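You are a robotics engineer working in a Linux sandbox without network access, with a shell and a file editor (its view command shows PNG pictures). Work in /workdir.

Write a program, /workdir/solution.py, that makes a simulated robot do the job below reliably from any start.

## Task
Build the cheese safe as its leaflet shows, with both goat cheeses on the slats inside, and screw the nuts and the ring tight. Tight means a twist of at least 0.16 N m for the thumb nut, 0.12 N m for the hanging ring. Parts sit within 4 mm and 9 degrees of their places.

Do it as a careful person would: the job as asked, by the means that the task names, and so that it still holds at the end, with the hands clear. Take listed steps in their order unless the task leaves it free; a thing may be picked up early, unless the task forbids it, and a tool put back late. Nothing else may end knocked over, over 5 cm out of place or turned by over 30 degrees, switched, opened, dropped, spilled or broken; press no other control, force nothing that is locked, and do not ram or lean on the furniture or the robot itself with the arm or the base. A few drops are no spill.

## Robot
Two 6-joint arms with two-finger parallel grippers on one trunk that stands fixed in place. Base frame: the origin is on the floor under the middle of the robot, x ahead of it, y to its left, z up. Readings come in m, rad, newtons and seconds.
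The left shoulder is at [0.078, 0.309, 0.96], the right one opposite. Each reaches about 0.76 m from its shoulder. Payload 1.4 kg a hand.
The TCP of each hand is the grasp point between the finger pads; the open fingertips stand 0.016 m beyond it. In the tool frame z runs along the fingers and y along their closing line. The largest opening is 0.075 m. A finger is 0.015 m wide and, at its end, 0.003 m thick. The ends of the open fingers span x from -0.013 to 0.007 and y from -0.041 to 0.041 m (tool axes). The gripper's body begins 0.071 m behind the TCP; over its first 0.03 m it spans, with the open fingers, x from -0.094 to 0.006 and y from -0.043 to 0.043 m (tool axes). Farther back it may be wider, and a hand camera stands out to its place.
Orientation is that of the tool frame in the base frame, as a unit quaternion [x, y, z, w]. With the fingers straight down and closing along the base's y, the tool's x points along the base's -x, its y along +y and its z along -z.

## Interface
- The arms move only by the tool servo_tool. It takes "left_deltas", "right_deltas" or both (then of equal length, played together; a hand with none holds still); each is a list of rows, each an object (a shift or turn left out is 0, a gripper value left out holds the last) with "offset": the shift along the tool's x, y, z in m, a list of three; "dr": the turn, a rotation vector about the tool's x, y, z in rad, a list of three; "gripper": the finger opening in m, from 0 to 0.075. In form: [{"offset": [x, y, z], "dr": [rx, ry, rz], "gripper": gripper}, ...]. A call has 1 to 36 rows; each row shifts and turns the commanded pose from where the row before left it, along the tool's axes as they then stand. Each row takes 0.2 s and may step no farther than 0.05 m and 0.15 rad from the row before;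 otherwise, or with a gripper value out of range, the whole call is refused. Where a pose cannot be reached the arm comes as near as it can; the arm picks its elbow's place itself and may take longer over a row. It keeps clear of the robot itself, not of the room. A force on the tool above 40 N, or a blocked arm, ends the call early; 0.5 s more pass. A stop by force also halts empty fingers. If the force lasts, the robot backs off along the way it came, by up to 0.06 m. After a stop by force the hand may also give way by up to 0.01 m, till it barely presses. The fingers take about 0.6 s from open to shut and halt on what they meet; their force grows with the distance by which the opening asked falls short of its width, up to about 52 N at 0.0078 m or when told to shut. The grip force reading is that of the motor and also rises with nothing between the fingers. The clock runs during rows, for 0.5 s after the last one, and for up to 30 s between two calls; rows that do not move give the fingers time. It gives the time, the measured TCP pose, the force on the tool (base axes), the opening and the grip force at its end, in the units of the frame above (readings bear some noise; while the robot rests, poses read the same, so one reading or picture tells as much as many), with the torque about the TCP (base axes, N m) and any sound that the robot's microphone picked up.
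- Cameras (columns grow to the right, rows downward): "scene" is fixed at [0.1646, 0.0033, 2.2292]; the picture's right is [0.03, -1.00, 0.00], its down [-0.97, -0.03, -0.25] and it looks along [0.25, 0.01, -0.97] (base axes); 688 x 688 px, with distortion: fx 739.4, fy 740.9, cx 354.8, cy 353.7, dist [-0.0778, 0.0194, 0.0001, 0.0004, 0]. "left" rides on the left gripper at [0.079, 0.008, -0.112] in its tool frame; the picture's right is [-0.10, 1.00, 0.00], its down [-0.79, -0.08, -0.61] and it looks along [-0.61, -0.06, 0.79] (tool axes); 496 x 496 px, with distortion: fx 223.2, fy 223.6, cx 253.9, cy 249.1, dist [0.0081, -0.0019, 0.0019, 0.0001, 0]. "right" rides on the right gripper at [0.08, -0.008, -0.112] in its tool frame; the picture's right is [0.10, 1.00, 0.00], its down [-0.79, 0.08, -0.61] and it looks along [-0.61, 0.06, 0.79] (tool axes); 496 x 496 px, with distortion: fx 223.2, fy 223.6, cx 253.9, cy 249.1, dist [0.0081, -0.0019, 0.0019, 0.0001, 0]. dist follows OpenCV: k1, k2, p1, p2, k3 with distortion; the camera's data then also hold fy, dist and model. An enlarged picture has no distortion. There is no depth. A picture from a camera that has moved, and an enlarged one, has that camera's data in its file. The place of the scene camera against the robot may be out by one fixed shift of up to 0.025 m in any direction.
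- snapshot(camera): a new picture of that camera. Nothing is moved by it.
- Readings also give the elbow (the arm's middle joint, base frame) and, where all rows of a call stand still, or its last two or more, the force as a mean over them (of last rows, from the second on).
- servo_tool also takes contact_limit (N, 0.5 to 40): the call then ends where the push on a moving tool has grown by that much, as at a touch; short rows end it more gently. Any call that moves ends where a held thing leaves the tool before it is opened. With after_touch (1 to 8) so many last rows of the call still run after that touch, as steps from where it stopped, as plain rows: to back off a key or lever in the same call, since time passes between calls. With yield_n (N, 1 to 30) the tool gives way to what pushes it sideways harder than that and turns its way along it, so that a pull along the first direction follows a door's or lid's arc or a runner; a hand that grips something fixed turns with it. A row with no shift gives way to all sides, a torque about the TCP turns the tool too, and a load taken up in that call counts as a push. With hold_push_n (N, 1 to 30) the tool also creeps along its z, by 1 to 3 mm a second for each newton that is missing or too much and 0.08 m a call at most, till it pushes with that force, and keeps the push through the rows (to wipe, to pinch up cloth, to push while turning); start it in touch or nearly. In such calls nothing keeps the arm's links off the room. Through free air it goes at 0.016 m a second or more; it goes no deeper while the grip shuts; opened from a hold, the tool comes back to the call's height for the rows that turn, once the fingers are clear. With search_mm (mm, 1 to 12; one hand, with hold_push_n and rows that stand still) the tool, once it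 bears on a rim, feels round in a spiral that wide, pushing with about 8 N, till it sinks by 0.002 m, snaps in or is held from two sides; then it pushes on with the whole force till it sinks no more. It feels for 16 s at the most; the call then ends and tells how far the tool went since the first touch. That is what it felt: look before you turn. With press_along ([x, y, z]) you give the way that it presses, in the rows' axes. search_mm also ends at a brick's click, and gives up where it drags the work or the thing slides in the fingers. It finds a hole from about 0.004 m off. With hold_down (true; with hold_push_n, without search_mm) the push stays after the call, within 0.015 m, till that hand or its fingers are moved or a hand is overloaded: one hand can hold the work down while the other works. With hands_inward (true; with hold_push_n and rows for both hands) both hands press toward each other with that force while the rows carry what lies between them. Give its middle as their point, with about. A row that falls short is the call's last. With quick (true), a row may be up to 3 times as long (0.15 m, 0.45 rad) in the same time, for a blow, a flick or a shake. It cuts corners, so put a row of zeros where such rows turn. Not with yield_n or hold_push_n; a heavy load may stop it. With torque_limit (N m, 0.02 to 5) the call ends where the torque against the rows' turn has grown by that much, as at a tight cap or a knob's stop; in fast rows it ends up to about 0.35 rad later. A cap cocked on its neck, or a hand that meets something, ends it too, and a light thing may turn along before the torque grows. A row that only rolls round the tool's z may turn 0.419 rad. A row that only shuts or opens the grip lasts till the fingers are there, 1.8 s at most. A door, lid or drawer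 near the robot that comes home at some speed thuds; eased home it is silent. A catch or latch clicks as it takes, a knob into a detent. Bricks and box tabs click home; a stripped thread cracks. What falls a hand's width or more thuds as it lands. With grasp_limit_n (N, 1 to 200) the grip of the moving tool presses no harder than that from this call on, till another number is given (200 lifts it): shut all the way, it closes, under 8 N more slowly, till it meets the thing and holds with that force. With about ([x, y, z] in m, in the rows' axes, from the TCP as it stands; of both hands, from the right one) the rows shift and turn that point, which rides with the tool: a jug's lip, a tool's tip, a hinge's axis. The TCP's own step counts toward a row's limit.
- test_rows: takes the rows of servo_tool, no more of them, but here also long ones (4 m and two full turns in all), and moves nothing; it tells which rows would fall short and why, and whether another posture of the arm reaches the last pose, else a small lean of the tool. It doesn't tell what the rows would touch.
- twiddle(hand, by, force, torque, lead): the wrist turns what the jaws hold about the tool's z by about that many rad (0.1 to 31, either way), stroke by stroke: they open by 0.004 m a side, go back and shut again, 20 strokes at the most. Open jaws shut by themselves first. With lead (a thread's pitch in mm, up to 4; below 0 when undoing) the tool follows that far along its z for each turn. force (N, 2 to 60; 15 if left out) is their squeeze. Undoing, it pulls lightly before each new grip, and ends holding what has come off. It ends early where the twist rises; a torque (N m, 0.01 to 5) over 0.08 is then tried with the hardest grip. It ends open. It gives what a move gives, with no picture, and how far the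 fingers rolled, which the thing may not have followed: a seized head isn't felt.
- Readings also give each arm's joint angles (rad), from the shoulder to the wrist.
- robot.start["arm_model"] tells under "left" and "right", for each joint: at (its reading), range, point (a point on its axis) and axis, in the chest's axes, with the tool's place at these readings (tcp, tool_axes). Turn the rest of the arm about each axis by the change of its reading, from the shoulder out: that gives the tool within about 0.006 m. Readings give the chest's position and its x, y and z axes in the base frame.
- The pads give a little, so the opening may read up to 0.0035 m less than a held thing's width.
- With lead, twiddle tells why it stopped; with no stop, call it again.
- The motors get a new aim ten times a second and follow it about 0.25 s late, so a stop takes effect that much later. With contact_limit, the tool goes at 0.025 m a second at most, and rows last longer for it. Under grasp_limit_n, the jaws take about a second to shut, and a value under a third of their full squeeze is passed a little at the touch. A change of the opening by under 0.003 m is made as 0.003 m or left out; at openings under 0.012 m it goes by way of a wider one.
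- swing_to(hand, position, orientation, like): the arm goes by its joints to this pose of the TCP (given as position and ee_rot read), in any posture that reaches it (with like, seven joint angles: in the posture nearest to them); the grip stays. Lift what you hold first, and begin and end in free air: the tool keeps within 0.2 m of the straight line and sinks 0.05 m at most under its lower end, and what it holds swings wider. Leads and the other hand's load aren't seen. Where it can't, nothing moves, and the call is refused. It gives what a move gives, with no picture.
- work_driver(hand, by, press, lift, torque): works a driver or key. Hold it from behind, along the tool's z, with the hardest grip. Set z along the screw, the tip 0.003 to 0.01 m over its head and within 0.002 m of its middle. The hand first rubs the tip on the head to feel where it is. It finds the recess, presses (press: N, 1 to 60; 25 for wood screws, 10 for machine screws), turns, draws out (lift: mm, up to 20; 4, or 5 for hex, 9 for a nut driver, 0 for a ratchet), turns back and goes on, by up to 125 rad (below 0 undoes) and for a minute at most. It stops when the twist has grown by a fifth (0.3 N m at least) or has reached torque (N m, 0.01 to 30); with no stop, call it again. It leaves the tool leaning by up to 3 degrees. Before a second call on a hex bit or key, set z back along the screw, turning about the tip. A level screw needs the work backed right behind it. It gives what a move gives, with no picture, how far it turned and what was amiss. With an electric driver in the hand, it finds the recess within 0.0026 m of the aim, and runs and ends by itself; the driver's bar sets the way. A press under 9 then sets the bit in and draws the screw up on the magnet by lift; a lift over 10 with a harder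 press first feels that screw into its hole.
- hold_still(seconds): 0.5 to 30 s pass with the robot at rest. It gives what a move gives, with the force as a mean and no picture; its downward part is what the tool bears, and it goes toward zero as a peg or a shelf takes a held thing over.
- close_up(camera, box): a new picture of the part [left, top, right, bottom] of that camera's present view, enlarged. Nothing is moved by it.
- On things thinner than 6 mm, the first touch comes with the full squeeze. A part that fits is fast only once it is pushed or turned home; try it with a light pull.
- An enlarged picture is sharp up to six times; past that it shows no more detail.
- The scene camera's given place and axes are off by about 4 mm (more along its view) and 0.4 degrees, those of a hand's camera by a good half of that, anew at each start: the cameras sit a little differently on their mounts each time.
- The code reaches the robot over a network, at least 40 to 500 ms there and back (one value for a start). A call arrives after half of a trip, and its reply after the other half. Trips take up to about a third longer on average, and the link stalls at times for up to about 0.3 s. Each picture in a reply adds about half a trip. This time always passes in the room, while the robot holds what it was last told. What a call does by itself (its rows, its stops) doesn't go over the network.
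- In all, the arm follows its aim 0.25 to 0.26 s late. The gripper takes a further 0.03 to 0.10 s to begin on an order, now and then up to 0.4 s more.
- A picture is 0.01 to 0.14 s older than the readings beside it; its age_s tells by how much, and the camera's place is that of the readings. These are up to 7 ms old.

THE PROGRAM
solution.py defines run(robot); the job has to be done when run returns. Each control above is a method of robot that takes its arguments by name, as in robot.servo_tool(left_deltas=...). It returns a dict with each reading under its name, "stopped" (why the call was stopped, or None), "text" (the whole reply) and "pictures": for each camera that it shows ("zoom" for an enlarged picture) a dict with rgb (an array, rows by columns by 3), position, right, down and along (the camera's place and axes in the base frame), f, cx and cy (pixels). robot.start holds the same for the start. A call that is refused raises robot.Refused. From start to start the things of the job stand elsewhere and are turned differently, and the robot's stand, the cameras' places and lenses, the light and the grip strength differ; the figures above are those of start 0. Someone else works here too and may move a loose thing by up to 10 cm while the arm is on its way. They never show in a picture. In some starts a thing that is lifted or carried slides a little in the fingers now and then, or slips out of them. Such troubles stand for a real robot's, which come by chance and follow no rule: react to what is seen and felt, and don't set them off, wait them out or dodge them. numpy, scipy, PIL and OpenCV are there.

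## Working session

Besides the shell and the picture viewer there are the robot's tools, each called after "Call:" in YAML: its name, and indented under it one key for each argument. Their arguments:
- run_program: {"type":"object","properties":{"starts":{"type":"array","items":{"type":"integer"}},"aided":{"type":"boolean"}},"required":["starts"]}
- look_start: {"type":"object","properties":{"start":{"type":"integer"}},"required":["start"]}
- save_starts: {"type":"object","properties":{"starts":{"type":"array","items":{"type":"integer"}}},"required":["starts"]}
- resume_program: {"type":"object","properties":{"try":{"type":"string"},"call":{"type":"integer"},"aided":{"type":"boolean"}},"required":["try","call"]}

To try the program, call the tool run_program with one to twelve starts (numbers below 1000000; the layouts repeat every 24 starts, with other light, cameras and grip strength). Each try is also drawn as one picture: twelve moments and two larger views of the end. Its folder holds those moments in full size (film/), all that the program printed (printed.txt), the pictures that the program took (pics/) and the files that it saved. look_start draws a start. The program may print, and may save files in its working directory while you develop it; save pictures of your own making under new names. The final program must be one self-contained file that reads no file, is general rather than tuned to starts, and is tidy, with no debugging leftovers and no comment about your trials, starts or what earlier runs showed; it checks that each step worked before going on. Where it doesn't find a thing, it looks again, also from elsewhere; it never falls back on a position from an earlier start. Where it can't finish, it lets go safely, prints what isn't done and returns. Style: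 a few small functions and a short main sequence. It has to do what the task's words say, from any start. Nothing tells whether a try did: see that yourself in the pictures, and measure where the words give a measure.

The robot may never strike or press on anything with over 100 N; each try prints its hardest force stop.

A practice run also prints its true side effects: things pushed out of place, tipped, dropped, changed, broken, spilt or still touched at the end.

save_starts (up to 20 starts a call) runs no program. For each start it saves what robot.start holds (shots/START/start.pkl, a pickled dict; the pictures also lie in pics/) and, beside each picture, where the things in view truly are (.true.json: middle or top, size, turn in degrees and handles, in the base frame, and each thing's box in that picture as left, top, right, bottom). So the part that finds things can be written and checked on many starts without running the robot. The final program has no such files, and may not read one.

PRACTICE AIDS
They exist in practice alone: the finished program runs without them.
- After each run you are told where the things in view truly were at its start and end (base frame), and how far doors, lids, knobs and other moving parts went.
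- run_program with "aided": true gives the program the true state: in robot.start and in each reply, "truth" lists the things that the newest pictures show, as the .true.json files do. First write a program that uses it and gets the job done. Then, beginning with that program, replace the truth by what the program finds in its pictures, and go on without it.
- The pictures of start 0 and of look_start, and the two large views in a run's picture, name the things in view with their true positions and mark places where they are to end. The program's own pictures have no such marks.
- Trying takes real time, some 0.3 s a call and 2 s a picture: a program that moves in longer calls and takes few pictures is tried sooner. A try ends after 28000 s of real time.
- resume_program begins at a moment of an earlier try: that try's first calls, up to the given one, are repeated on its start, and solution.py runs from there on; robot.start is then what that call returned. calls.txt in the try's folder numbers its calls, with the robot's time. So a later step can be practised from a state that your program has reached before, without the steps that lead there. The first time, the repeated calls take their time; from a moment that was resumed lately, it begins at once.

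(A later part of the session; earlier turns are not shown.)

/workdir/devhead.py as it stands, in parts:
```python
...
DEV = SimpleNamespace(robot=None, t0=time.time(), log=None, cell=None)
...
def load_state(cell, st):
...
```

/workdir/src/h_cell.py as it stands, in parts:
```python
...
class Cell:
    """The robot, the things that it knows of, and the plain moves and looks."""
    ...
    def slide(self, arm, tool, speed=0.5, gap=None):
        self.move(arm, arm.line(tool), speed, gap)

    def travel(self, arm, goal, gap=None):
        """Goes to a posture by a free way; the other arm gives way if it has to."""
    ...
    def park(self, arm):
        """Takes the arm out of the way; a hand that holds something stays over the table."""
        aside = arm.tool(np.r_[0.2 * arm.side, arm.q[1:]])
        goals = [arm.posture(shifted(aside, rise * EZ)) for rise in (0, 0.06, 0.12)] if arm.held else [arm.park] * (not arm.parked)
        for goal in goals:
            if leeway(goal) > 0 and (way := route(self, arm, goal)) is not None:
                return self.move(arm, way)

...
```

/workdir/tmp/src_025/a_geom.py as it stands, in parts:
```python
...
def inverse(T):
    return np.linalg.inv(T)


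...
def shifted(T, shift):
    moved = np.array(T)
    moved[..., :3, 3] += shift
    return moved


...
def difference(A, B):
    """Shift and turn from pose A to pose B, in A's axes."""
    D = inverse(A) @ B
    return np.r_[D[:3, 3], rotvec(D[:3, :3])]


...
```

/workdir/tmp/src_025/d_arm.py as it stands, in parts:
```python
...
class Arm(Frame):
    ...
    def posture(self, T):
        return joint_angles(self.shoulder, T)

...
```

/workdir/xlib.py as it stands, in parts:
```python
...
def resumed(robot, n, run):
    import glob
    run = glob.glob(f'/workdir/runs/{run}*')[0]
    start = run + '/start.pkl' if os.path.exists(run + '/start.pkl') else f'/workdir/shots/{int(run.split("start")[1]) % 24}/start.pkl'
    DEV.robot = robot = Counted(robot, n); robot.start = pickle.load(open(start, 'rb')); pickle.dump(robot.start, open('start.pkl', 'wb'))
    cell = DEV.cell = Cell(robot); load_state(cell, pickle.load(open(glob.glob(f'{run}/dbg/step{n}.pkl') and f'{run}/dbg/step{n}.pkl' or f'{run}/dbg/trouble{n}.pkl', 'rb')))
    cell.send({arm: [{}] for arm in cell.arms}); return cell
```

```bash
cd /workdir && cat src/l_screw.py src/m_fetch.py src/y_job.py src/z_main.py
```

```text
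# ---------------------------------------------------------------- screwing

LEAD = MM / (2 * np.pi)
HEADINGS = 48
# The width across which a part is turned, and the turn after which it can be taken in the same way again.
KNURL = dict(nut=(24 * MM, 1e-6), ring=(35.5 * MM, np.pi / 2))
# The twist at which a stroke ends (N m), and the squeeze under which the pads slip on a nut at about that twist (N).
TIGHT, SLIPPING_GRIP = 0.3, 40


def turning_room(cell, part, T):
    """The spot of a part on its thread, and by arm, heading and grip how far the tool can turn clockwise there."""
    spot = Spot(cell, part, T, 0.008, turns=yaws(HEADINGS))
    spot.check()
    free = spot.costs - spot.dislike < 2.2
    return spot, (np.cumprod([np.roll(free, k, 1) for k in range(HEADINGS)], 0).sum(0) - 1) * 2 * np.pi / HEADINGS


def seat_spot(cell, part, T):
    """The spot at a seat. On a thread, grips count for more the farther they can turn."""
    if part.kind not in KNURL:
        return Spot(cell, part, T, ABOVE[part.kind])
    spot = Spot(cell, part, T, ABOVE[part.kind], turns=yaws(HEADINGS))
    spot.check()
    room = turning_room(cell, part, T)[1]
    spot.costs += 4 * np.exp(-room / 1.2) + np.where(room < 0.5, np.inf, 0)
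    return spot


def axis_of(cell, part):
    return cell.base.T @ pose((inverse(cell.base.T) @ part.T)[:3, 3])


def swing(cell, arm, axis, tool, angle, speed=1.0, gap=None, **options):
    """Turns the tool clockwise about an upright axis, sinking as the thread does. Tells why it was stopped."""
    shares = np.linspace(0, 1, int(abs(angle) / (0.122 * speed)) + 2)[1:]
    tools = [shifted(turn(-share * angle * EZ, axis[:3, 3]) @ tool, -share * angle * LEAD * EZ) for share in shares]
    return cell.send({arm: [dict(gripper=gap)] * (gap is not None) + arm.rows(arm.posture(np.array(tools))) + [{}, {}]}, **options)


def plan_strokes(cell, part):
    """The arm, the first hold and the span of the longest stroke; an arm that is near has the advantage."""
    axis, (width, period) = axis_of(cell, part), KNURL[part.kind]
    spot, room = turning_room(cell, part, axis)
    near = np.array([np.linalg.norm(arm.p - part.p) < 0.07 for arm in cell.arms])[:, None, None]
    worth = np.minimum(room, 3.6) + 0.01 * room - 0.6 * spot.dislike + 0.5 * near
    usable = np.isclose(spot.grips.widths, width) & (room > period + 0.3)
    if not usable.any():
        raise Failed(f"no room to turn the {part.kind}")
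    number, heading, grip = np.unravel_index(np.where(usable, worth, -np.inf).argmax(), room.shape)
    arm, tool = cell.arms[number], spot.tools[heading, grip]
    trace("strokes", arm.name, room[number, heading, grip] / DEG, "pitch", np.arccos(min(1, -tool[2, 2])) / DEG)
    span = room[number, heading, grip]
    return SimpleNamespace(part=part, arm=arm, hold=inverse(axis) @ tool, span=span, period=period * (1 + (span > 2 * period + 0.05)),
                           gap=width + 13 * MM, done=None)


def reach_back(cell, plan):
    """Brings the open fingers round the part, as far back in the stroke as they can take it."""
    arm, part = plan.arm, plan.part

    def skip():
        closing = inverse(part.T) @ axis_of(cell, part) @ plan.hold
        return np.arctan2(-closing[0, 1], closing[1, 1]) % plan.period

    def look():
        cell.expect([arm.camera], [part, cell.base], carry(part.T, part.shape.middle + 0.035 * np.array(CORNERS)))

    def wanted():
        return axis_of(cell, part) @ turn(-(done + wrap(skip() - done, plan.period)) * EZ) @ plan.hold

    done = skip()
    if plan.done is None:
        cell.make_room(arm, [axis_of(cell, part) @ turn(-share * plan.span * EZ) @ plan.hold for share in (0, 0.3, 0.7, 1)])
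        come_down(cell, arm, wanted, 0.6 * part.shape.high[2] + 0.016, plan.gap, look, spread(3, 3))
    elif swing(cell, arm, axis_of(cell, part), axis_of(cell, part) @ turn(-plan.done * EZ) @ plan.hold, done - plan.done, gap=plan.gap):
        raise Failed(f"the {arm.name} arm was stopped")
    cell.jostle(cell.base)
    line_up(cell, arm, wanted, look, spread(1.3, 3), 2)
    plan.done = done


def stroke(cell, plan, force, speed, most=np.inf, **options):
    """Grips the part and turns it by one stroke. Gives the angle, and whether the twist stopped it."""
    arm, part = plan.arm, plan.part
    reach_back(cell, plan)
    cell.send({arm: [dict(gripper=0.0)]}, grasp_limit_n=force)
    if arm.gap < 3 * MM:
        raise Failed(f"the fingers missed the {part.kind}")
    gap, before, axis, angle = arm.gap, arm.T, axis_of(cell, part), min(plan.span - plan.done, most)
    stopped = swing(cell, arm, axis, axis @ turn(-plan.done * EZ) @ plan.hold, angle, speed, **options)
    angle += wrap(-yaw_of(arm.T @ inverse(before)) - angle + 1.5) - 1.5
    plan.done += angle
    note_turned(cell, arm, part, angle)
    trace("stroke", part.kind, force, angle / DEG, "twist", arm.twist, "height", height_of(part) * 1e3, "turns", part.turns, (stopped or "")[:30])
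    return angle, bool(stopped) and arm.gap > gap - 4 * MM


def height_of(part):
    """How far a part on its thread stands over its seat."""
    return part.local[2, 3] - SEATS[part.kind][part.seat][2, 3]


def note_turned(cell, arm, part, angle):
    """Lets the part follow the stroke. A ring that is not held by its rim lies flat between the fingers."""
    part.turns += angle / (2 * np.pi)
    sink, slip = np.clip(height_of(part), 0, max(angle, 0) * LEAD), 0
    if part.kind == "ring" and arm.gap < 28 * MM:
        closing = (inverse(part.T) @ arm.T)[:2, 1]
        slip = wrap(np.arctan2(-closing[0], closing[1]) + angle, np.pi)
    cell.belief.relabel(part, pose(-sink * EZ, rotation((slip - angle) * EZ)))
    cell.belief.loosen(part, spread((0.15, 0.15, 0.4), (0.2, 0.2, 3)))


def start_thread(cell, arm, seat):
    """Sets the held part on its thread, gives it a first turn and lets it go."""
    part = arm.held
    over, look = offer(cell, arm, seat)
    lower(cell, arm, over, look, 11 * MM, 5 * MM, True)
    tool = over(5 * MM) @ inverse(part.local)
    way = arm.posture(np.array([turn(-angle * EZ, over(0)[:3, 3]) @ tool for angle in np.arange(0, 3.6, 0.1)]))
    others = [body for body in cell.things if body is not part] + [cell.chest]
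    free = (leeway(way) > 0.08) & (clearance(arm, way, others, arm.hand.shape) > MM)
    cell.make_room(arm, np.r_[[tool], arm.tool(way[free])])
    angle = 0.1 * max(np.cumprod(free).sum() - 1, 0)
    swing(cell, arm, over(0), tool, angle)
    trace("started", angle / DEG)
    let_go(cell, arm)
    cell.belief.put(part, over(6 * MM) @ turn(-angle * EZ), cell.base, spread((0.7, 0.7, 1), (1, 1, 4)))
    part.turns = angle / (2 * np.pi)


def screw_down(cell, part):
    """Runs a part down its thread with a light grip, then turns it with the hardest one till the twist stops it twice."""
    plan, stops, most = plan_strokes(cell, part), 0, part.turns + 9
    for _ in range(70):
        hard = stops or height_of(part) < 2.4 * MM or part.turns > 4.6
        angle, stopped = stroke(cell, plan, *((200, 0.6) if hard else (10, 1.0)), torque_limit=TIGHT)
        stops = (stops + 1 if angle < 12 * DEG else 1) if stopped else 0
        part.tight = stops >= 2 and height_of(part) < 2.8 * MM
        if part.tight or stops > 4 or part.turns > most:
            break
    if part.tight and part.kind == "nut":
        stroke(cell, plan, SLIPPING_GRIP, 0.4, 30 * DEG)
    open_and_rise(cell, plan.arm, part)
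    if not part.tight:
        raise Failed(f"the {part.kind} does not come tight")



# ---------------------------------------------------------------- fetching parts that are hard to get at

def is_awkward(cell, part, T, base):
    """Whether no hand could well take a part at this pose when its turn comes, with the safe at the pose base."""
    later = list(SEATS)[list(SEATS).index(part.kind) + 1:]
    things = [body for body in cell.things if body.kind in ("rack", "leaflet") or body.kind == "panel" and "panel" in later]
    safe = Body("base", base, shape=None if "post" in later else WHOLE_SAFE)
    return Spot(cell, part, T).check(things + [safe]).cost.min() > 5


def awkward_parts(cell, base):
    return [part for part in on_the_table(cell) if is_awkward(cell, part, part.T, base)]


def blockers(cell, part):
    """The loose parts that keep the hands from this one, the worst first."""
    def cost_without(gone):
        return Spot(cell, part, part.T).check([body for body in cell.things if body not in gone]).cost.min()

    near = [other for other in on_the_table(cell) if other is not part and np.linalg.norm(other.p - part.p) < 0.2]
    return sorted(near, key=lambda other: (cost_without([other]), np.linalg.norm(other.p - part.p))) if cost_without(near) < 5 < cost_without([]) else []


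def rough_leg(cell, post):
    """The carry of a standing post to a free place by a pinch at its very top, from any side."""
    places = [carry(post.T, post.shape.middle), *free_places(cell, post)]
    source, *rests = [Spot(cell, post, flat(*place[:2]), 0.012, turns=yaws(48), pinches=grips("peg")) for place in places]
    chain, _ = cheapest_chain([source], [], rests)
    leg = chain and leg_between(cell, *chain, [])
    if leg:
        leg.width = 26 * MM
    return leg


def far_out(cell, T):
    return min(np.linalg.norm((T[:3, 3] - arm.shoulder)[:2]) for arm in cell.arms)


def sweeps(cell, part, slat):
    """Spots at which a slat lies behind a part, ready to push it to where it can be taken or at least nearer; each with its push."""
    middle, corners = carry(part.T, part.shape.middle), carry(part.T, part.shape.corners)
    others, spots = [body for body in cell.things if body is not part and body is not slat], []
    for heading, offset in itertools.product(np.arange(0, 360, 10) * DEG, (-0.042, 0.042)):
        way = rotation(heading * EZ) @ EX
        start = flat(*(middle - (((middle - corners) @ way).max() + 13 * MM) * way)[:2], heading + np.pi / 2, TABLE_Z + 3 * MM) @ pose(offset * EX)
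        for length in (0.04, 0.07, 0.1):
            push, end = (length + 7 * MM) * way, shifted(part.T, length * way)
            spot, last = Spot(cell, slat, start, 0.025), Spot(cell, slat, shifted(start, push), 0.025)
            swept = [(shape, np.array([shifted(T, share * push) for share in np.linspace(0, 1, 8)])) for shape, T in ((slat.shape, start), (part.shape, part.T))]
            if (spot.rough + last.rough).min() == np.inf or end[0, 3] < cell.edge + 0.025 or min(gaps(*sweep, others).min() for sweep in swept) < 4 * MM:
                break
            gain = far_out(cell, part.T) - far_out(cell, end)
            rest = min(Spot(cell, part, end).check().cost.min(), 10 - 100 * gain if gain > 0.015 and far_out(cell, end) > 0.65 else np.inf)
            if rest < 10:
                spot.check().costs += last.check().costs + 20 * length + 2 * rest
                spot.push = push
                spots.append(spot)
    return spots


def rake(cell, part):
    """Pushes a part towards where a hand can take it, with the side of a slat."""
    slats = [slat for slat in cell.loose("slat") if slat is not part]
    spots = sweeps(cell, part, slats[0]) if slats else []
    leg = spots and first_leg(cell, slats, spots)
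    if not leg:
        raise Failed(f"no way to get at a {part.kind}")
    arm, slat, start = leg.arm, leg.part, shifted(leg.target, -part.p)
    take(cell, leg)
    if leg.goal is None:
        return set_down(cell, arm, leg.target)
    look = functools.partial(cell.expect, [arm.camera, cell.scene], [slat, part])
    cell.park(cell.other(arm))
    come_down(cell, arm, lambda: shifted(start, part.p) @ inverse(slat.local), 0.025, None, look, spread(2, 1))
    cell.slide(arm, shifted(arm.T, spots[leg.goal].push), 0.2)
    cell.belief.put(part, shifted(part.T, spots[leg.goal].push * 0.9), None, on_table(8, 8))
    draw_back(cell, arm, 0.03)
    empty_hands(cell)
    take_stock(cell)


def fetch(cell, parts):
    """One step that brings one of these parts to a better place: by a proper grip, a rough one, by making room, or with a rake."""
    part = parts[RANDOM.integers(len(parts))]
    if leg := aside_leg(cell, part, cell.base.T):
        take(cell, leg)
        set_down(cell, leg.arm, leg.target)
    elif others := blockers(cell, part):
        put_aside(cell, others, cell.base.T)
    elif leg := part.kind == "post" and abs(part.T[2, 2]) > 0.95 and rough_leg(cell, part):
        take(cell, leg)
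        check_load(cell, leg.arm)
        empty_hands(cell)
    else:
        rake(cell, part)


def fetch_awkward(cell):
    """Works on a part that would be hard to get at later. Tells whether there is none."""
    empty_hands(cell)
    if parts := awkward_parts(cell, cell.base.T):
        fetch(cell, parts)
    return not parts


# ---------------------------------------------------------------- the job

def advance(cell, kind):
    """One step with a part of this kind: a carry to its seat or to a better place to take it from, or screwing it down."""
    if kind in KNURL and (started := [part for part in cell.safe if part.kind == kind and not part.tight]):
        return screw_down(cell, started[0])
    holder = next((arm for arm in cell.arms if arm.held), None)
    parts = [holder.held] if holder else cell.loose(kind)
    if not parts:
        raise Failed(f"a {kind} is not found")
    ends = [seat_spot(cell, parts[0], cell.base.T @ SEATS[kind][k]) for k in open_seats(cell, kind) if parts[0].kind == kind]
    leg = held_leg(cell, holder, ends) if holder else first_leg(cell, parts, ends)
    if leg is None:
        return fetch(cell, parts)
    seat = inverse(cell.base.T) @ leg.target
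    if not holder:
        take(cell, leg)
    if leg.goal is None:
        return set_down(cell, leg.arm, leg.target)
    (start_thread if kind in KNURL else insert)(cell, leg.arm, seat)
    cell.expect([leg.arm.camera], [leg.part, cell.base], carry(leg.part.T, leg.part.shape.corners * 1.3))
    trace("seated", kind, difference(seat, leg.part.local) / spread(1, 1))
    if not note_seated(cell, leg.part):
        raise Failed(f"the {kind} is not in its seat")


def undone(cell):
    """The kinds of parts that are still to be fitted, in the leaflet's order."""
    done = [part.kind for part in cell.safe if part.tight or part.kind not in KNURL]
    return [kind for kind in SEATS if done.count(kind) < len(SEATS[kind])]


def check_load(cell, arm):
    part, arm.held.merit = arm.held, 2.0
    points = np.r_[carry(part.T, part.shape.corners * 1.3), arm.p + 0.03 * np.array(CORNERS)]
    if not cell.find_in_hand([arm.camera.zoom(points, 0.6), cell.scene.zoom(points, 0.17)], part):
        raise Failed(f"the {part.kind} is not seen in the hand")


def free_hands(cell):
    """Takes the hands away from what they touch, and finds out what they still hold."""
    for arm in cell.arms:
        arm.mishaps, arm.errand = arm.mishaps + [arm.errand] * (arm.errand is not None), None
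        if arm.has_lost:
            part, arm.held = arm.held, None
            cell.belief.attach(part, None)
            cell.things.remove(part)
        if arm.held:
            draw_back(cell, arm, lift_of(cell, arm.held))
            check_load(cell, arm)
        elif clearance(arm, arm.q[None], cell.things + missing(cell))[0] < 0.015:
            cell.send({arm: [dict(gripper=min(arm.gap + 12 * MM, 0.075))]})
            draw_back(cell, arm, 0.05)


def persist(cell, step, *details, tries=8):
    """Repeats a step till it tells that its work is done. After a step that went wrong, first finds out anew where everything is."""
    failures = 0
    for _ in range(150):
        try:
            if cell.upset:
                free_hands(cell)
                take_stock(cell)
            for arm in cell.arms:
                arm.errand = None
            done = step(cell, *details)
            failures, cell.upset = 0, False
        except cell.troubles as trouble:
            trace("trouble", repr(trouble))
            done, failures, cell.upset = False, failures + 1, True
            if failures == tries:
                raise Failed(trouble) from trouble
        if not cell.upset: trace("step", cell, step.__name__, undone(cell)[:1])
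        if done:
            return
    raise Failed("the work makes no headway")


def lay_out(cell):
    """Brings the base within reach, and all parts. Where the base is in the way of that, it goes to one side."""
    for y in cell.base.p[1] + vec(0, 0.09, -0.07):
        with contextlib.suppress(Failed):
            persist(cell, bring_base, y)
            return persist(cell, fetch_awkward, tries=3)


def build(cell):
    """Does the next step of the leaflet. Tells whether all are done."""
    for kind in undone(cell)[:1]:
        advance(cell, kind)
    return not undone(cell)


def lower_and_leave(cell):
    """Leaves what a hand still holds on whatever lies under it, and takes the arms away."""
    for arm in cell.arms:
        if arm.held:
            way = arm.line(shifted(arm.T, -0.4 * EZ), spacing=2 * MM)
            free = (clearance(arm, way, cell.obstacles(arm)) > 0) & (leeway(way) > 0)
            cell.move(arm, way[:np.cumprod(free).sum() + 1], 0.3)
            let_go(cell, arm)
        cell.park(arm)


def stand_clear(cell):
    for step in [free_hands] * cell.upset + [empty_hands, lower_and_leave]:
        with contextlib.suppress(*cell.troubles):
            step(cell)



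def run(robot):
    cell = Cell(robot)
    try:
        persist(cell, first_survey, tries=3)
        lay_out(cell)
        persist(cell, build)
        print("The cheese safe is built.")
    except Failed as trouble:
        print(f"Giving up: {trouble}. Not done: {', '.join(undone(cell))}.")
    stand_clear(cell)
```

```bash
cd /workdir && ls runs/026_start95 | head -20; sed -n 100,125p runs/026_start95/calls.txt | cut -c1-400; cat devhead.py; cat xlib.py; cat rv.py
```

```text
calls.txt
dbg
film
film.png
log.txt
pics
printed.txt
solution.py
start.pkl
100 236.2 s close_up
101 236.6 s close_up
102 239.1 s servo_tool
103 240.1 s servo_tool
104 241.7 s servo_tool
105 241.9 s close_up
106 250.4 s servo_tool
107 257.1 s servo_tool
108 257.4 s close_up
109 258.9 s servo_tool
110 259.1 s close_up
111 260.6 s servo_tool
112 260.9 s close_up
113 262.4 s servo_tool
114 264.0 s servo_tool
115 264.2 s close_up
116 266.1 s servo_tool
117 266.4 s close_up
118 267.9 s servo_tool
119 269.3 s servo_tool
120 270.9 s servo_tool
121 272.3 s servo_tool
122 279.1 s servo_tool
123 279.3 s close_up
124 280.1 s close_up
125 281.1 s close_up
import pickle, time, os, sys, traceback
np.set_printoptions(precision=1, suppress=True, linewidth=170)
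class Counted:
    def __init__(s, robot, n=0): s.r, s.n, s.t, s.truth = robot, n, 0, None; s.start, s.Refused = robot.start, robot.Refused
    def __getattr__(s, name):
        def call(**k):
            r = getattr(s.r, name)(**k); s.n += 1; s.t = r.get('time_s', s.t); s.last = r
            if r.get('truth'): s.truth = r['truth']
            return r
        return call
DEV = SimpleNamespace(robot=None, t0=time.time(), log=None, cell=None)
def dev_overlay(view, bodies, allb):
    im = np.ascontiguousarray(view.rgb).copy()
    for b in bodies:
        if not len(b.shape.marks) or not in_view(view, b): continue
        n, pix, nor, s = visible_marks(view, b, allb)
        for u, nn in zip(pix, nor):
            t = np.array([nn[1], -nn[0]]) * 1.5
            cv2.line(im, tuple(int(v * 16) for v in u - t), tuple(int(v * 16) for v in u + t), (0, 255, 0), 1, cv2.LINE_AA, 4)
    return im
def dump_state(cell):
    fr = cell.belief.frames; num = lambda f: None if f is None else fr.index(f)
    return dict(P=cell.belief.P.copy(), edge=cell.edge, ends=cell.ends, things=[num(b) for b in cell.things], kept=[b.T for b in cell.kept_free],
        frames=[dict(local=f.local, parent=num(f.parent), kind=getattr(f, 'kind', None), held=num(getattr(f, 'held', None)), nominal=getattr(f, 'nominal', None),
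                     **{k: getattr(f, k) for k in ('seat', 'merit', 'grooves', 'white', 'errors', 'read_q', 'reading', 'aim', 'gap', 'width', 'force', 'tight', 'turns', 'mishaps') if hasattr(f, k)}) for f in fr])
def load_state(cell, st):
    B = cell.belief
    while len(B.frames) < len(st['frames']):
        cell.stock.append(B.add(Body('panel', np.eye(4)), spread(1, 1)))
        for b in cell.stock:
            if b.kind == 'rack': b.shape = EMPTY_RACK
    fr = B.frames; get = lambda k: None if k is None else fr[k]
    B.P = st['P'].copy(); cell.floor.local = flat(st['edge'], 0); cell.edge = st['edge']; cell.ends = st.get('ends', (-.7, .5)); cell.things = [fr[k] for k in st['things']]
    cell.kept_free = [Body('room', T, shape=KEPT_FREE) for T in st['kept']]
    for f, d in zip(fr, st['frames']):
        vars(f).update({k: v for k, v in d.items() if k not in ('parent', 'held', 'kind', 'nominal')}); f.parent = get(d['parent'])
        if isinstance(f, Camera): f.nominal = d['nominal']
        if isinstance(f, Arm):
            f.held = get(d['held']); f.terms = f.error_terms(f.read_q); f.hand.shape = hand_shape(round(f.gap / MM)); f.nudge(0)
def trace(tag, *a):
    if DEV.robot is None: return
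    n = DEV.robot.n
    if DEV.log is None: DEV.log = open('log.txt', 'w'); os.makedirs('dbg', exist_ok=True)
    def fmt(x): return '%.3g' % x if isinstance(x, (float, np.floating)) else str(x)
    if tag == 'sent':
        rows, r = a
        a = [f"{arm.name[0]}{len(o)} F{np.round(arm.force).astype(int)} g{arm.gap*1e3:.1f}" for arm, o in rows.items()] + [r['stopped'] or '']
        extra = [l for l in r['text'].split('\n') if 'sound' in l.lower() or 'hear' in l.lower() or 'micro' in l.lower()]
        a += extra
    if tag == 'before':
        pickle.dump((dump_state(a[0]), [v.camera.name for v in a[1]], [a[0].belief.frames.index(b) for b in a[2]]), open(f'dbg/pre{n}.pkl', 'wb')); return
    if tag == 'look':
        cell, views, subjects, scores, widen = a; allb = cell.bodies()
        ims = [cv2.resize(dev_overlay(v, cell.things, allb), (496, 496), interpolation=cv2.INTER_AREA) for v in views]
        cv2.imwrite(f'dbg/{n:04d}{"w" * os.path.exists(f"dbg/{n:04d}.jpg")}.jpg', np.hstack(ims)[..., ::-1])
        a = ['+'.join(v.camera.name[0] for v in views)] + ['%s %.2f' % (b.kind, -1 if s is None else s) for b, s in zip(subjects, scores)][:8] + ['W'] * widen
    if tag == 'trouble':
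        pickle.dump(dump_state(DEV.cell), open(f'dbg/trouble{n}.pkl', 'wb'))
        if not a[0].startswith('Failed'): DEV.log.write(traceback.format_exc())
    if tag == 'step':
        pickle.dump(dump_state(a[0]), open(f'dbg/step{n}.pkl', 'wb')); a = a[1:]
    line = '%d t%.0f r%.0f %s %s' % (n, DEV.robot.t, time.time() - DEV.t0, tag, ' '.join(map(fmt, a)))
    DEV.log.write(line + '\n'); DEV.log.flush()
    DEV.troubles = getattr(DEV, 'troubles', []) + [a[0]] * (tag == 'trouble')
    if tag == 'end' or tag == 'trouble' and len(DEV.troubles) <= 7: print(line[:130])
    if tag == 'trouble' and (len(DEV.troubles) > 22 or DEV.troubles[-5:] == [a[0]] * 5): raise RuntimeError('dev abort')
def tell(tag, part, arm):
    t = DEV.robot.truth or []
    t = t['things'] if isinstance(t, dict) else t
    near = [x for x in t if np.linalg.norm(vec(*x['centre'])[:2] - part.p[:2]) < 0.02 and ('nut' in x['name'] or 'ring' in x['name'])]
    roof = [x for x in t if 'roof' in x['name']]
    trace(tag, (inverse(DEV.cell.base.T) @ part.T)[:3, 3] * 1e3, 'base', DEV.cell.base.p * 1e3, [{k: v for k, v in x.items() if k not in ('box', 'name', 'size')} for x in near], [(x['centre'], x['yaw']) for x in roof])
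def resumed(robot, n, run):
    import glob
    run = glob.glob(f'/workdir/runs/{run}*')[0]
    start = run + '/start.pkl' if os.path.exists(run + '/start.pkl') else f'/workdir/shots/{int(run.split("start")[1]) % 24}/start.pkl'
    DEV.robot = robot = Counted(robot, n); robot.start = pickle.load(open(start, 'rb')); pickle.dump(robot.start, open('start.pkl', 'wb'))
    cell = DEV.cell = Cell(robot); load_state(cell, pickle.load(open(glob.glob(f'{run}/dbg/step{n}.pkl') and f'{run}/dbg/step{n}.pkl' or f'{run}/dbg/trouble{n}.pkl', 'rb')))
    cell.send({arm: [{}] for arm in cell.arms}); return cell
# offline access to a run: exec(open('/workdir/rv.py').read()); cell,views,subjects=reopen(run,n)
exec(open('/workdir/dev.py').read()); _t=trace; exec(open('/workdir/devhead.py').read()); trace=_t
def new_cell(run): return Cell(SimpleNamespace(start=pickle.load(open(run+'/start.pkl' if os.path.exists(run+'/start.pkl') else f'/workdir/shots/{int(run.split("start")[1])%24}/start.pkl','rb')),Refused=Failed))
def picfile(run,n):
    run=run if run.startswith('/') else f'/workdir/runs/{run}'
    calls=[int(l.split()[0]) for l in open(f'{run}/calls.txt') if 'close_up' in l]
    pics=sorted(glob.glob(f'{run}/pics/*_zoom.png'),key=lambda f:int(os.path.basename(f).split('_')[0]))
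    return dict(zip(calls[::-1],pics[::-1]))[n]
def reopen(run,n):
    run=glob.glob(f'/workdir/runs/{run}')[0]; cell=new_cell(run)
    if os.path.exists(f'{run}/dbg/pre{n}.pkl'):
        st,names,subs=pickle.load(open(f'{run}/dbg/pre{n}.pkl','rb')); load_state(cell,st)
        cams={c.name:c for c in [cell.scene]+[a.camera for a in cell.arms]}
        views=[View(loadpic(picfile(run,n-len(names)+1+k)),cams[c]) for k,c in enumerate(names)]
        return cell,views,[cell.belief.frames[k] for k in subs]
    load_state(cell,pickle.load(open(f'{run}/dbg/step{n}.pkl','rb'))); return cell,None,None
```

```bash
cd /workdir && cat src/c_vision.py | head -330
```

```text
# ---------------------------------------------------------------- pictures

# Log red/green, log blue/green and log brightness against the table's colour: middles and spreads.
COLOUR_MIDDLE = np.array([(0, 0, -0.05), (-0.68, 0.25, 0.05), (-0.11, -0.24, 0.25), (-0.1, -0.7, 0.2), (-0.28, -0.07, 0.8),
                          (-0.31, 0.16, -0.65), (-0.33, 0.17, 0.6)])
COLOUR_SPREAD = np.array([(0.08, 0.06, 0.3), (0.15, 0.1, 0.45), (0.11, 0.08, 0.45), (0.16, 0.2, 0.6), (0.06, 0.07, 0.3),
                          (0.11, 0.1, 0.45), (0.07, 0.07, 0.5)])
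# How well a colour that is seen (row) stands for one that is expected (column): shade and gloss change colours.
ALIKE = np.maximum(np.eye(7, 8), 0.3 * np.outer(np.arange(7) != TABLE, np.arange(8) != TABLE))
ALIKE[[CREAM, WOOD, WOOD], [BRASS, BRASS, CREAM]] = 0.7, 0.5, 0.5


class View:
    """A picture and the camera that took it."""

    def __init__(self, picture, camera):
        self.camera, self.rgb, self.size = camera, picture["rgb"], len(picture["rgb"])
        self.focal = vec(picture["f"], picture.get("fy", picture["f"]))
        self.centre, self.dist = vec(picture["cx"], picture["cy"]) - 0.5, picture.get("dist")
        self.smooth = cv2.GaussianBlur(self.rgb.astype(np.float32), (0, 0), 0.7)

    @property
    def T(self):
        return self.camera.T

    def project(self, points):
        local = carry(inverse(self.T), points)
        x, y = np.moveaxis(local[..., :2] / np.maximum(local[..., 2:], 1e-3), -1, 0)
        if self.dist is not None:
            k1, k2, p1, p2, _ = self.dist
            r2 = np.minimum(x * x + y * y, 4.0)
            gain = 1 + k1 * r2 + k2 * r2 * r2
            x, y = x * gain + 2 * p1 * x * y + p2 * (r2 + 2 * x * x), y * gain + p1 * (r2 + 2 * y * y) + 2 * p2 * x * y
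        return np.stack([x, y], -1) * self.focal + self.centre

    def rays(self, pixels):
        xy = (np.reshape(pixels, (-1, 2)) - self.centre) / self.focal
        if self.dist is not None and len(xy):
            xy = cv2.undistortPoints(xy[:, None], np.eye(3), np.array(self.dist, float))[:, 0]
        return unit(np.c_[xy, np.ones(len(xy))] @ self.T[:3, :3].T)

    def on_level(self, pixels, z):
        origin, rays = self.T[:3, 3], self.rays(pixels)
        return origin + rays * (z - origin[2]) / np.minimum(rays[:, 2:], -1e-3)

    def scale(self, point):
        """Pixels to a metre at this point."""
        return self.focal[0] / max(np.linalg.norm(point - self.T[:3, 3]), 0.08)

    def inside(self, pixels, margin=0):
        return ((pixels > margin) & (pixels < self.size - 1 - margin)).all(-1)

    def sample(self, pixels):
        return cv2.remap(self.smooth, pixels.astype(np.float32), None, cv2.INTER_LINEAR, borderMode=cv2.BORDER_REPLICATE)

    def like(self):
        return self.colours(self.smooth)

    def colours(self, rgb):
        """For each pixel, how much it looks like each of the known colours."""
        r, g, b = np.moveaxis(np.log(rgb + 2.0) - self.camera.white, -1, 0)
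        seen = np.stack([r - g, b - g, (r + g + b) / 3], -1).astype(np.float32)
        far = (((seen[..., None, :] - COLOUR_MIDDLE) / COLOUR_SPREAD) ** 2).sum(-1)
        like = (1 + far / 8) ** -4
        return like / like.sum(-1, keepdims=True) @ ALIKE


def camera_pose(picture):
    R = np.array([picture["right"], picture["down"], picture["along"]]).T
    return pose(picture["position"], Rotation.from_matrix(R).as_matrix())


class Camera(Frame):
    """The scene camera, or one that rides on an arm."""

    def __init__(self, robot, name, arm=None):
        picture = robot.start["pictures"][name]
        self.nominal = (inverse(arm.reading) if arm else np.eye(4)) @ camera_pose(picture)
        super().__init__(self.nominal, arm)
        self.robot, self.name, self.white = robot, name, None
        self.whole = View(picture, self)

    def zoom(self, points, least=0.2):
        """An enlarged picture round these points; least is its smallest share of the whole view."""
        size = self.whole.size
        pixels = np.clip(self.whole.project(np.reshape(points, (-1, 3))), 0, size)
        half = np.clip(np.ptp(pixels, axis=0).max() * 0.55, least * size / 2, size / 2)
        middle = np.clip((pixels.min(0) + pixels.max(0)) / 2, half, size - half)
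        box = [int(edge) for edge in (*(middle - half), *(middle + half))]
        picture = self.robot.close_up(camera=self.name, box=box)["pictures"]["zoom"]
        if self.parent:
            self.parent.locate(camera_pose(picture) @ inverse(self.nominal))
        return View(picture, self)


def cast(bodies, origin, rays):
    """Depth, colour and number of the body that each ray meets first; the table's number is -1."""
    depth = np.where(rays[:, 2] < -1e-3, (TABLE_Z - origin[2]) / np.minimum(rays[:, 2], -1e-3), np.inf)
    on_top = (np.abs(origin[:2] + rays[:, :2] * np.minimum(depth, 9)[:, None]) < (1.0, 0.8)).all(1)
    colours, owners = np.where(on_top & np.isfinite(depth), TABLE, OTHER), np.full(len(rays), -1)
    for number, body in enumerate(bodies):
        T = body.T
        way = carry(T, body.shape.middle) - origin
        near = np.flatnonzero(way @ way - np.maximum(rays @ way, 0) ** 2 < body.shape.reach ** 2)
        if len(near):
            run, colour = body.shape.cast(carry(inverse(T), origin), rays[near] @ T[:3, :3])
            first = run < depth[near]
            depth[near[first]], colours[near[first]], owners[near[first]] = run[first], colour[first], number
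    return depth, colours, owners


def render(view, bodies, step, low=(0, 0), high=(np.inf, np.inf)):
    """Pixels on a grid, with the depth, colour and body that the models put there."""
    pixels = np.stack(np.meshgrid(*[np.arange(max(a, 0) + step / 2, min(b, view.size - 1), step) for a, b in zip(low, high)]), -1)
    return (pixels, *(a.reshape(pixels.shape[:2]) for a in cast(bodies, view.T[:3, 3], view.rays(pixels))))


def outline(view, body, marks):
    """Places and directions of a body's edge marks, as this camera sees them."""
    T = body.T
    points, directions = carry(T, marks[:, :3]), marks[:, 3:6] @ T[:3, :3].T
    return points + marks[:, 6:] * unit(np.cross(directions, points - view.T[:3, 3])), directions


def visible_marks(view, body, bodies):
    """The marks of a body that nothing hides, with their pixels, normals and the colours on either side."""
    origin = view.T[:3, 3]
    points, directions = outline(view, body, body.shape.marks)
    pixels = view.project(points)
    along = view.project(points + MM * directions) - pixels
    run = np.linalg.norm(points - origin, axis=1)
    keep = view.inside(pixels, 4) & ((points - origin) @ view.T[:3, 2] > 0.03)
    keep &= np.linalg.norm(along, axis=1) > 0.25 * MM * view.focal[0] / run
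    numbers, pixels, normals = np.flatnonzero(keep), pixels[keep], unit(along[keep]) @ [[0, 1], [-1, 0]]
    aside = max(1.5, view.focal[0] / 500) * normals
    rays = np.r_[unit(points[keep] - origin), view.rays(np.r_[pixels - aside, pixels + aside])]
    depth, colours, owners = (a.reshape(3, -1) for a in cast(bodies, origin, rays))
    slack = 1.2 * MM + np.abs(body.shape.marks[numbers, 6]) * 0.7
    robot = np.array([b.kind == "robot" for b in bodies] + [False])
    keep = (depth[0] > run[keep] - slack) & ~(robot[owners] & (depth < run[keep] + 0.01)).any(0)
    return numbers[keep], pixels[keep], normals[keep], colours[1:, keep].T


def find_edges(view, pixels, normals, sides, reach):
    """For each expected edge: how far along its normal the picture has it, and how clearly."""
    steps = np.arange(-int(reach) - 3, int(reach) + 4.0)
    line = pixels[:, None] + steps[:, None] * normals[:, None]
    along = (normals @ [[0, 1], [-1, 0]])[:, None] * 1.5
    rgb = (view.sample(line - along) + view.sample(line) + view.sample(line + along)) / 3
    slope = np.linalg.norm(rgb[:, 2:] - rgb[:, :-2], axis=-1)
    contrast = slope[:, 1:-1] / (rgb[:, 2:-2].mean(-1) + 25)
    like, rows = view.colours(rgb), np.arange(len(pixels))
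    first, second = like[rows, :, sides[:, 0]], like[rows, :, sides[:, 1]]
    first_drop, second_rise = first[:, :-4] - first[:, 4:], second[:, 4:] - second[:, :-4]
    fits = np.where((sides[:, :1] == sides[:, 1:]), 0.35 * (first[:, :-4] + first[:, 4:]),
                    0.1 + np.maximum(first_drop, second_rise) * 0.6 + np.minimum(first_drop, second_rise) * 0.3)
    fits = np.where((sides == OTHER).any(1)[:, None], np.maximum(fits, 0.5), fits)
    peak = (slope[:, 1:-1] >= slope[:, :-2]) & (slope[:, 1:-1] > slope[:, 2:])
    clear = peak * np.maximum(fits, 0) * contrast ** 2 / (contrast ** 2 + 0.12 ** 2)
    best = (clear * np.exp(-0.6 * (steps[2:-2] / reach) ** 2)).argmax(1)
    before, top, after = (slope[rows, best + k] for k in range(3))
    return steps[best + 2] + np.clip(0.5 * (before - after) / np.minimum(before - 2 * top + after, -1e-6), -0.5, 0.5), clear[rows, best]


def match(view, body, bodies, reach):
    """Pairs a body's visible edges with edges in the picture, no farther off than reach."""
    numbers, pixels, normals, sides = visible_marks(view, body, bodies)
    if len(numbers) < 6:
        return None
    scale = view.scale(carry(body.T, body.shape.marks[numbers, :3].mean(0)))
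    reach = np.clip(reach * scale, 2, 40)
    offsets, clear = find_edges(view, pixels, normals, sides, reach)
    return SimpleNamespace(view=view, body=body, marks=body.shape.marks[numbers], normals=normals,
                           found=pixels + offsets[:, None] * normals, clear=clear, reach=reach, scale=scale)


def misfit(pair):
    points, _ = outline(pair.view, pair.body, pair.marks)
    return points, ((pair.view.project(points) - pair.found) * pair.normals).sum(1)


def normal_equations(belief, pairs):
    H, b = np.zeros_like(belief.P), np.zeros(len(belief.P))
    for pair in pairs:
        (points, error), camera = misfit(pair), pair.view.T
        local = carry(inverse(camera), points)
        across = pair.normals * pair.view.focal / local[:, 2:]
        slope = np.c_[across, -(across * local[:, :2]).sum(1) / local[:, 2]] @ camera[:3, :3].T
        J, S = np.c_[slope, np.cross(points, slope)], belief.slope(pair.body) - belief.slope(pair.view.camera)
        weight = pair.clear / (1 + (error / (0.3 * pair.reach)) ** 2) ** 2
        weight *= min(1, 3 / np.sqrt(len(error))) / (0.4 ** 2 + (0.2 * MM * pair.scale) ** 2)
        H, b = H + S.T @ (J.T @ (J * weight[:, None])) @ S, b + S.T @ (J.T @ (weight * error))
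    return H, b


def in_view(view, body):
    middle = carry(body.T, body.shape.middle)
    ahead = (middle - view.T[:3, 3]) @ view.T[:3, 2] > -body.shape.reach
    return ahead and len(body.shape.marks) and view.inside(view.project(carry(body.T, body.shape.marks[::3, :3]))).any()


def stray(belief, view, body):
    """How far from their expected places a body's edges may lie, across the line of sight."""
    doubt = belief.doubt(body, view.camera, pose(carry(body.T, body.shape.middle), view.T[:3, :3]))
    return 2.2 * np.hypot(doubt[:2].max(), doubt[3:].max() * body.shape.reach)


def fit(belief, views, targets, bodies, reach=None, first_step=None):
    """Corrects all that is believed till the targets' edges lie on the pictures' edges."""
    moved = np.zeros(len(belief.P)) if first_step is None else first_step
    belief.nudge(moved)
    seen = [(view, body, reach or min(stray(belief, view, body), 0.012)) for view in views for body in targets if in_view(view, body)]
    farthest = max([far for _, _, far in seen], default=0)
    for share in (1, 0.8, 0.5, 0.3, 0.15, 0) if farthest > 4 * MM else (1, 0.5, 0):
        pairs = [pair for view, body, far in seen if (pair := match(view, body, bodies, MM + share * far))]
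        for _ in range(3):
            H, b = normal_equations(belief, pairs)
            P = np.linalg.solve(np.eye(len(H)) + belief.P @ H, belief.P)
            step = P @ (H @ moved - b) - moved
            belief.nudge(step)
            moved = moved + step
    belief.P = (P + P.T) / 2
    return pairs


def agreement(pairs, body=None):
    """The share of the expected edges that was found in place, and their number."""
    good = [np.minimum(pair.clear / 0.25, 1) * (np.abs(misfit(pair)[1]) < max(1.0, 0.6 * MM * pair.scale))
            for pair in pairs if body in (None, pair.body)]
    return (np.concatenate(good).mean(), sum(map(len, good))) if good else (0.0, 0)


def table_white(view, bodies):
    """The camera's colour of the table, against which all other colours are judged."""
    pixels, depth, colours, _ = render(view, bodies, view.size / 60)
    spots = view.on_level(pixels, TABLE_Z).reshape(*depth.shape, 3)
    near = (colours == TABLE) & (np.abs(spots[..., :2] - (0.6, 0)) < (0.25, 0.55)).all(-1)
    seen = np.log(view.sample(pixels)[near] + 2)
    reddest = seen[:, 0] - seen[:, 1] + 0.5 * (seen[:, 2] - seen[:, 1])
    return np.median(seen[reddest > np.percentile(reddest, 80) - 0.12], 0)


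def coloured_points(view, bodies, targets):
    """Points on and round the targets, but not at their very outline: their expected colours, and which are on the targets."""
    corners = np.clip(view.project(np.vstack([carry(body.T, body.shape.corners) for body in targets])), 0, view.size)
    step = max(np.sqrt(np.prod(np.ptp(corners, axis=0))) / 45, 2)
    pixels, depth, colours, owners = render(view, bodies, step, corners.min(0) - 5 * step, corners.max(0) + 5 * step)
    wanted = np.isin(owners, [bodies.index(body) for body in targets])
    if not wanted.any():
        return np.zeros((0, 3)), np.zeros(0, int), np.zeros(0, bool)
    off_outline = step * (distance_transform_edt(wanted) + distance_transform_edt(~wanted) - 0.5)
    keep = (off_outline > 2.5) & (wanted | (off_outline < 5 * step))
    keep &= (colours != OTHER) & ~np.array([body.kind == "robot" for body in bodies] + [False])[owners]
    return view.T[:3, 3] + view.rays(pixels[keep]) * depth[keep, None], colours[keep], wanted[keep]


def likeness(view, body, bodies):
    """How well the colours on and round a body fit the picture; None if too little of it can be seen."""
    points, colours, on = coloured_points(view, bodies, [body])
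    if on.sum() < 25:
        return None
    like = view.colours(view.sample(view.project(points)[None]))[0, np.arange(len(points)), colours]
    return min(like[side].mean() for side in (on, ~on) if side.any())


def merit(pairs, views, body, bodies):
    """From 0 to 2: how well a body's edges and colours fit the pictures; None if it is hidden."""
    share, count = agreement(pairs, body)
    likes = [like for view in views if (like := likeness(view, body, bodies)) is not None]
    return share + max(likes) if likes and count >= 10 else None


def read_grooves(belief, view, post, bodies):
    """Gathers on which faces a post is grooved, by where it isn't blue. Tells whether its model had to be turned."""
    spots = [(13, z) for z in range(12, 90, 15)] + [(10, -0.1), (10, 100.1)] * 2
    probes = np.array([[(x, y, z) for y in (0, -8.5, 8.5)] for x, z in spots]) * MM
    points = np.array([carry(post.T @ turn(k * np.pi / 2 * EZ), probes) for k in range(4)]).reshape(-1, 3)
    origin, pixels = view.T[:3, 3], view.project(points)
    seen = view.inside(pixels, 3) & (cast(bodies, origin, unit(points - origin))[0] > np.linalg.norm(points - origin, axis=1) - MM)
    blue = view.colours(view.sample(pixels[None]))[0, :, BLUE].reshape(4, -1, 3)
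    flanks, pixels = blue[..., 1:].min(-1), pixels.reshape(4, -1, 3, 2)
    weight = seen.reshape(4, -1, 3).all(-1) * np.clip(np.linalg.norm(pixels[:, :, 1] - pixels[:, :, 2], axis=-1) / 15 - 0.6, 0, 1)
    post.grooves = 0.9 * post.grooves + (weight * (flanks > 0.35) * np.clip(0.7 * flanks - blue[..., 0], -0.25, 0.25)).sum(1)
    first = (post.grooves + np.roll(post.grooves, -1) + (0.05, 0, 0, 0)).argmax()
    post.grooves = np.roll(post.grooves, -first)
    belief.relabel(post, turn(first * np.pi / 2 * EZ))
    return first != 0


def colour_fit(view, targets, bodies, cells=124):
    """A function that tells, for small motions of the targets, how well their colours would then fit the picture."""
    points, colours, _ = coloured_points(view, bodies, targets)
    like = view.colours(cv2.resize(view.smooth, (cells, cells), interpolation=cv2.INTER_AREA))
    like[render(view, [body for body in bodies if body.kind == "robot"], view.size / cells)[3] >= 0] = 0.3

    def score(motions):
        pixels = view.project(points + motions[:, None, :3] + np.cross(motions[:, None, 3:], points))
        x, y = np.clip(np.moveaxis(pixels, -1, 0) * cells / view.size, 0, cells - 1).astype(int)
        return np.where(view.inside(pixels), like[y, x, colours], 0.3).mean(1)

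    return score if len(points) >= 20 else None


def rough_step(belief, views, targets, bodies, alone=False):
    """A first correction, from draws of what may be, that brings the colours in the pictures into place."""
    fits = [score for view in views if (score := colour_fit(view, targets, bodies))]
    if not fits:
        return np.zeros(len(belief.P))
    S = belief.slope(targets[0]) - belief.slope(None if alone else views[0].camera)
    root = np.linalg.cholesky(S @ belief.P @ S.T + 1e-12 * np.eye(6))
    draws = RANDOM.normal(size=(900, 6)) * 1.3
    for _ in range(4):
        scores = np.mean([score(draws @ root.T) for score in fits], 0) - 0.001 * (draws ** 2).sum(1)
        best = draws[np.argsort(-scores)[:12]]
        draws = np.r_[best, RANDOM.multivariate_normal(best[:4].mean(0), np.cov(best.T), 250)]
    return belief.P @ S.T @ np.linalg.solve(root.T, best[0])
```

```bash
cd /workdir && ls runs/026_start95/dbg/*.pkl | grep -v pre | tr '\n' ' '; echo; sed -n '/^10[0-9] /,/^12[3-9] /p' runs/026_start95/log.txt | cut -c1-200 | head -50; cat build.sh; cat m6.py; cat tmp/t28.py
```

```text
runs/026_start95/dbg/step105.pkl runs/026_start95/dbg/step216.pkl runs/026_start95/dbg/step238.pkl runs/026_start95/dbg/step261.pkl runs/026_start95/dbg/step287.pkl runs/026_start95/dbg/step301.pkl runs/026_start95/dbg/step348.pkl runs/026_start95/dbg/step371.pkl runs/026_start95/dbg/step397.pkl runs/026_start95/dbg/step42.pkl runs/026_start95/dbg/step92.pkl runs/026_start95/dbg/trouble119.pkl runs/026_start95/dbg/trouble418.pkl runs/026_start95/dbg/trouble502.pkl runs/026_start95/dbg/trouble604.pkl runs/026_start95/dbg/trouble723.pkl runs/026_start95/dbg/trouble745.pkl runs/026_start95/dbg/trouble767.pkl runs/026_start95/dbg/trouble785.pkl runs/026_start95/dbg/trouble803.pkl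 
101 t236 r337 look r+s slat 1.67
101 t236 r337 look r+s slat 1.68
102 t239 r339 sent r6 F[-1  1  2] g10.9 
103 t240 r339 sent r1 F[0 0 1] g22.9 
104 t242 r339 sent r4 F[ 0  0 -2] g22.9 
105 t242 r340 look r slat 1.72
105 t242 r341 look r slat 1.70
105 t242 r341 step fetch_awkward ['slat']
105 t242 r349 leg nut left False 4.8 pitch 43 41
106 t250 r351 sent r13 F[ 0  1 -2] g22.9 
107 t257 r353 sent l30 F[-4  4  1] g38.9 
108 t257 r354 look l nut 1.13
108 t257 r354 look l nut 1.25
108 t257 r354 shifted nut
108 t257 r354 line up [ 5.8  3.   5.6 -0.4  0.3 -0.4]
109 t259 r354 sent l3 F[ 3 -3 -2] g38.9 
110 t259 r355 look l nut 1.15
110 t259 r355 line up [ 5.4  1.4  3.4 -0.4  0.4 -0.1]
111 t261 r356 sent l3 F[ 3 -2 -1] g38.9 
112 t261 r357 look l nut 1.35
112 t261 r357 line up [ 5.4  1.2  3.4 -0.7  0.5  0.1]
113 t262 r357 sent l3 F[ 2 -2 -1] g38.9 
114 t264 r358 sent l4 F[ 2  0 12] g38.5 
115 t264 r359 look l nut 0.98
115 t264 r360 look l nut 1.00
115 t264 r360 line up [-0.6  2.6  9.3  2.   0.2 -1.8]
116 t266 r360 sent l3 F[ 4 -5 14] g38.2 
117 t266 r361 look l nut 1.10
117 t266 r361 line up [ 0.3  5.7 10.3 -1.4  0.2 -0.4]
118 t268 r361 sent l3 F[ 4 -2 16] g38.2 
119 t269 r362 sent l2 F[ 5  1 13] g0.0  heard: thud
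119 t269 r362 trouble Failed('the fingers missed the nut')
120 t271 r363 sent l1 F[2 0 2] g11.8 
121 t272 r363 sent l5 F[ 1 -1  0] g12.0 
122 t279 r366 sent l30 F[-1  0  0] g12.0 
123 t279 r369 look s base 1.57
#!/bin/bash
# build.sh devmain.py  -> development solution.py
cd /workdir; cat src/[a-y]_*.py devhead.py "$@" > solution.py; python3 -m py_compile solution.py && echo built
def run(robot):
    cell = resumed(robot, 1128, 8, '/workdir/runs/019_start8/dbg/step1128.pkl'); robot = DEV.robot
    try:
        part = [b for b in cell.things if b.kind == 'ring'][0]; turned = 1.0
        plan = plan_strokes(cell, part, cell.arms[1]); stops = 0
        while turned < 7.5 * 2 * np.pi and stops < 1:
            late = turned > 4.6 * 2 * np.pi
            angle, stopped = stroke(cell, plan, 200 if late else 10, speed=0.6 if late else 1.0, torque_limit=0.3); tell('seen', part, plan.arm)
            turned += angle; stops += stopped and late; trace('turns', turned / 2 / np.pi); trace('step', cell, 'stroke')
        for limit in (0.3, 0.35, 0.4, 0.45, 0.5, 0.6):
            stroke(cell, plan, 200, 25 * DEG, 0.4, torque_limit=limit); trace('stroke limit', limit)
            reach_back(cell, plan); tell('seen', part, plan.arm)
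        draw_back(cell, plan.arm, 0.04); trace('step', cell, 'ring')
    except Exception as e:
        trace('trouble', repr(e)); DEV.log.write(traceback.format_exc()); DEV.log.flush()
    trace('end')
__name__='x'; exec(open('/workdir/tmp/t19.py').read())
np.set_printoptions(precision=2)
run='026_start95'
cell=st(run,397,'step'); show(cell); print(cell.scene.p,[a.park for a in cell.arms]); a=cell.arms[1]; print(a.q,a.p, a.reading[:3,3], a.aim[:3,3])
for n in (401,404,407,412):
    c,v,s=reopen(run,n); a=c.arms[1]; print(n,a.read_q,a.p,a.aim[:3,3],s[0].p, clearance(a,a.q[None],[c.chest]))
for n in (108,110,112,115,117):
    c,v,s=reopen(run,n); a=c.arms[0]; H=carry(a.reading,a.hand.shape.skin); near=H[(H[:,2]>.83)&(H[:,2]<.915)]
    print(n,a.read_q,a.p*1e3,(a.aim[:3,3]-a.reading[:3,3])*1e3,(a.p-a.reading[:3,3])*1e3,clearance(a,a.q[None],[c.chest])*1e3,table_gaps(a.hand.shape,a.T)*1e3,near[near[:,0].argmin()]*1e3)
```

```bash
cd /workdir && cat > m7.py <<'EOF'
def run(robot):
    cell = resumed(robot, 105, '026_start95'); robot = DEV.robot
    out = open('out.txt', 'w')
    def say(*a): print(*a, file=out, flush=True)
    try:
        c2 = Cell(robot); st, _, _ = pickle.load(open('/workdir/runs/026_start95/dbg/pre112.pkl', 'rb')); load_state(c2, st)
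        aim = c2.arms[0].aim
        arm = cell.arms[0]
        cell.park(cell.arms[1])
        cell.travel(arm, arm.posture(shifted(c2.arms[0].T, (0.03, 0, 0.03))), 0.039)
        say(robot.last['text'])
        def test(goal):
            d = difference(arm.aim, goal)
            r = robot.test_rows(**{arm.name + '_deltas': [dict(offset=d[:3].tolist(), dr=d[3:].tolist())]})
            say(goal[:3, 3] * 1e3, {k: v for k, v in r.items() if k not in ('pictures',)})
        for dx in (0.02, 0.01, 0.005, 0, -0.01, -0.03):
            test(shifted(aim, (dx, 0, 0)))
        cell.slide(arm, c2.arms[0].T @ inverse(c2.arms[0].reading) @ aim)
        say(robot.last['text']); say(difference(arm.aim, arm.reading) * 1e3)
    except Exception as e:
        say(traceback.format_exc())
EOF
./build.sh xlib.py m7.py
```

```text
built
```

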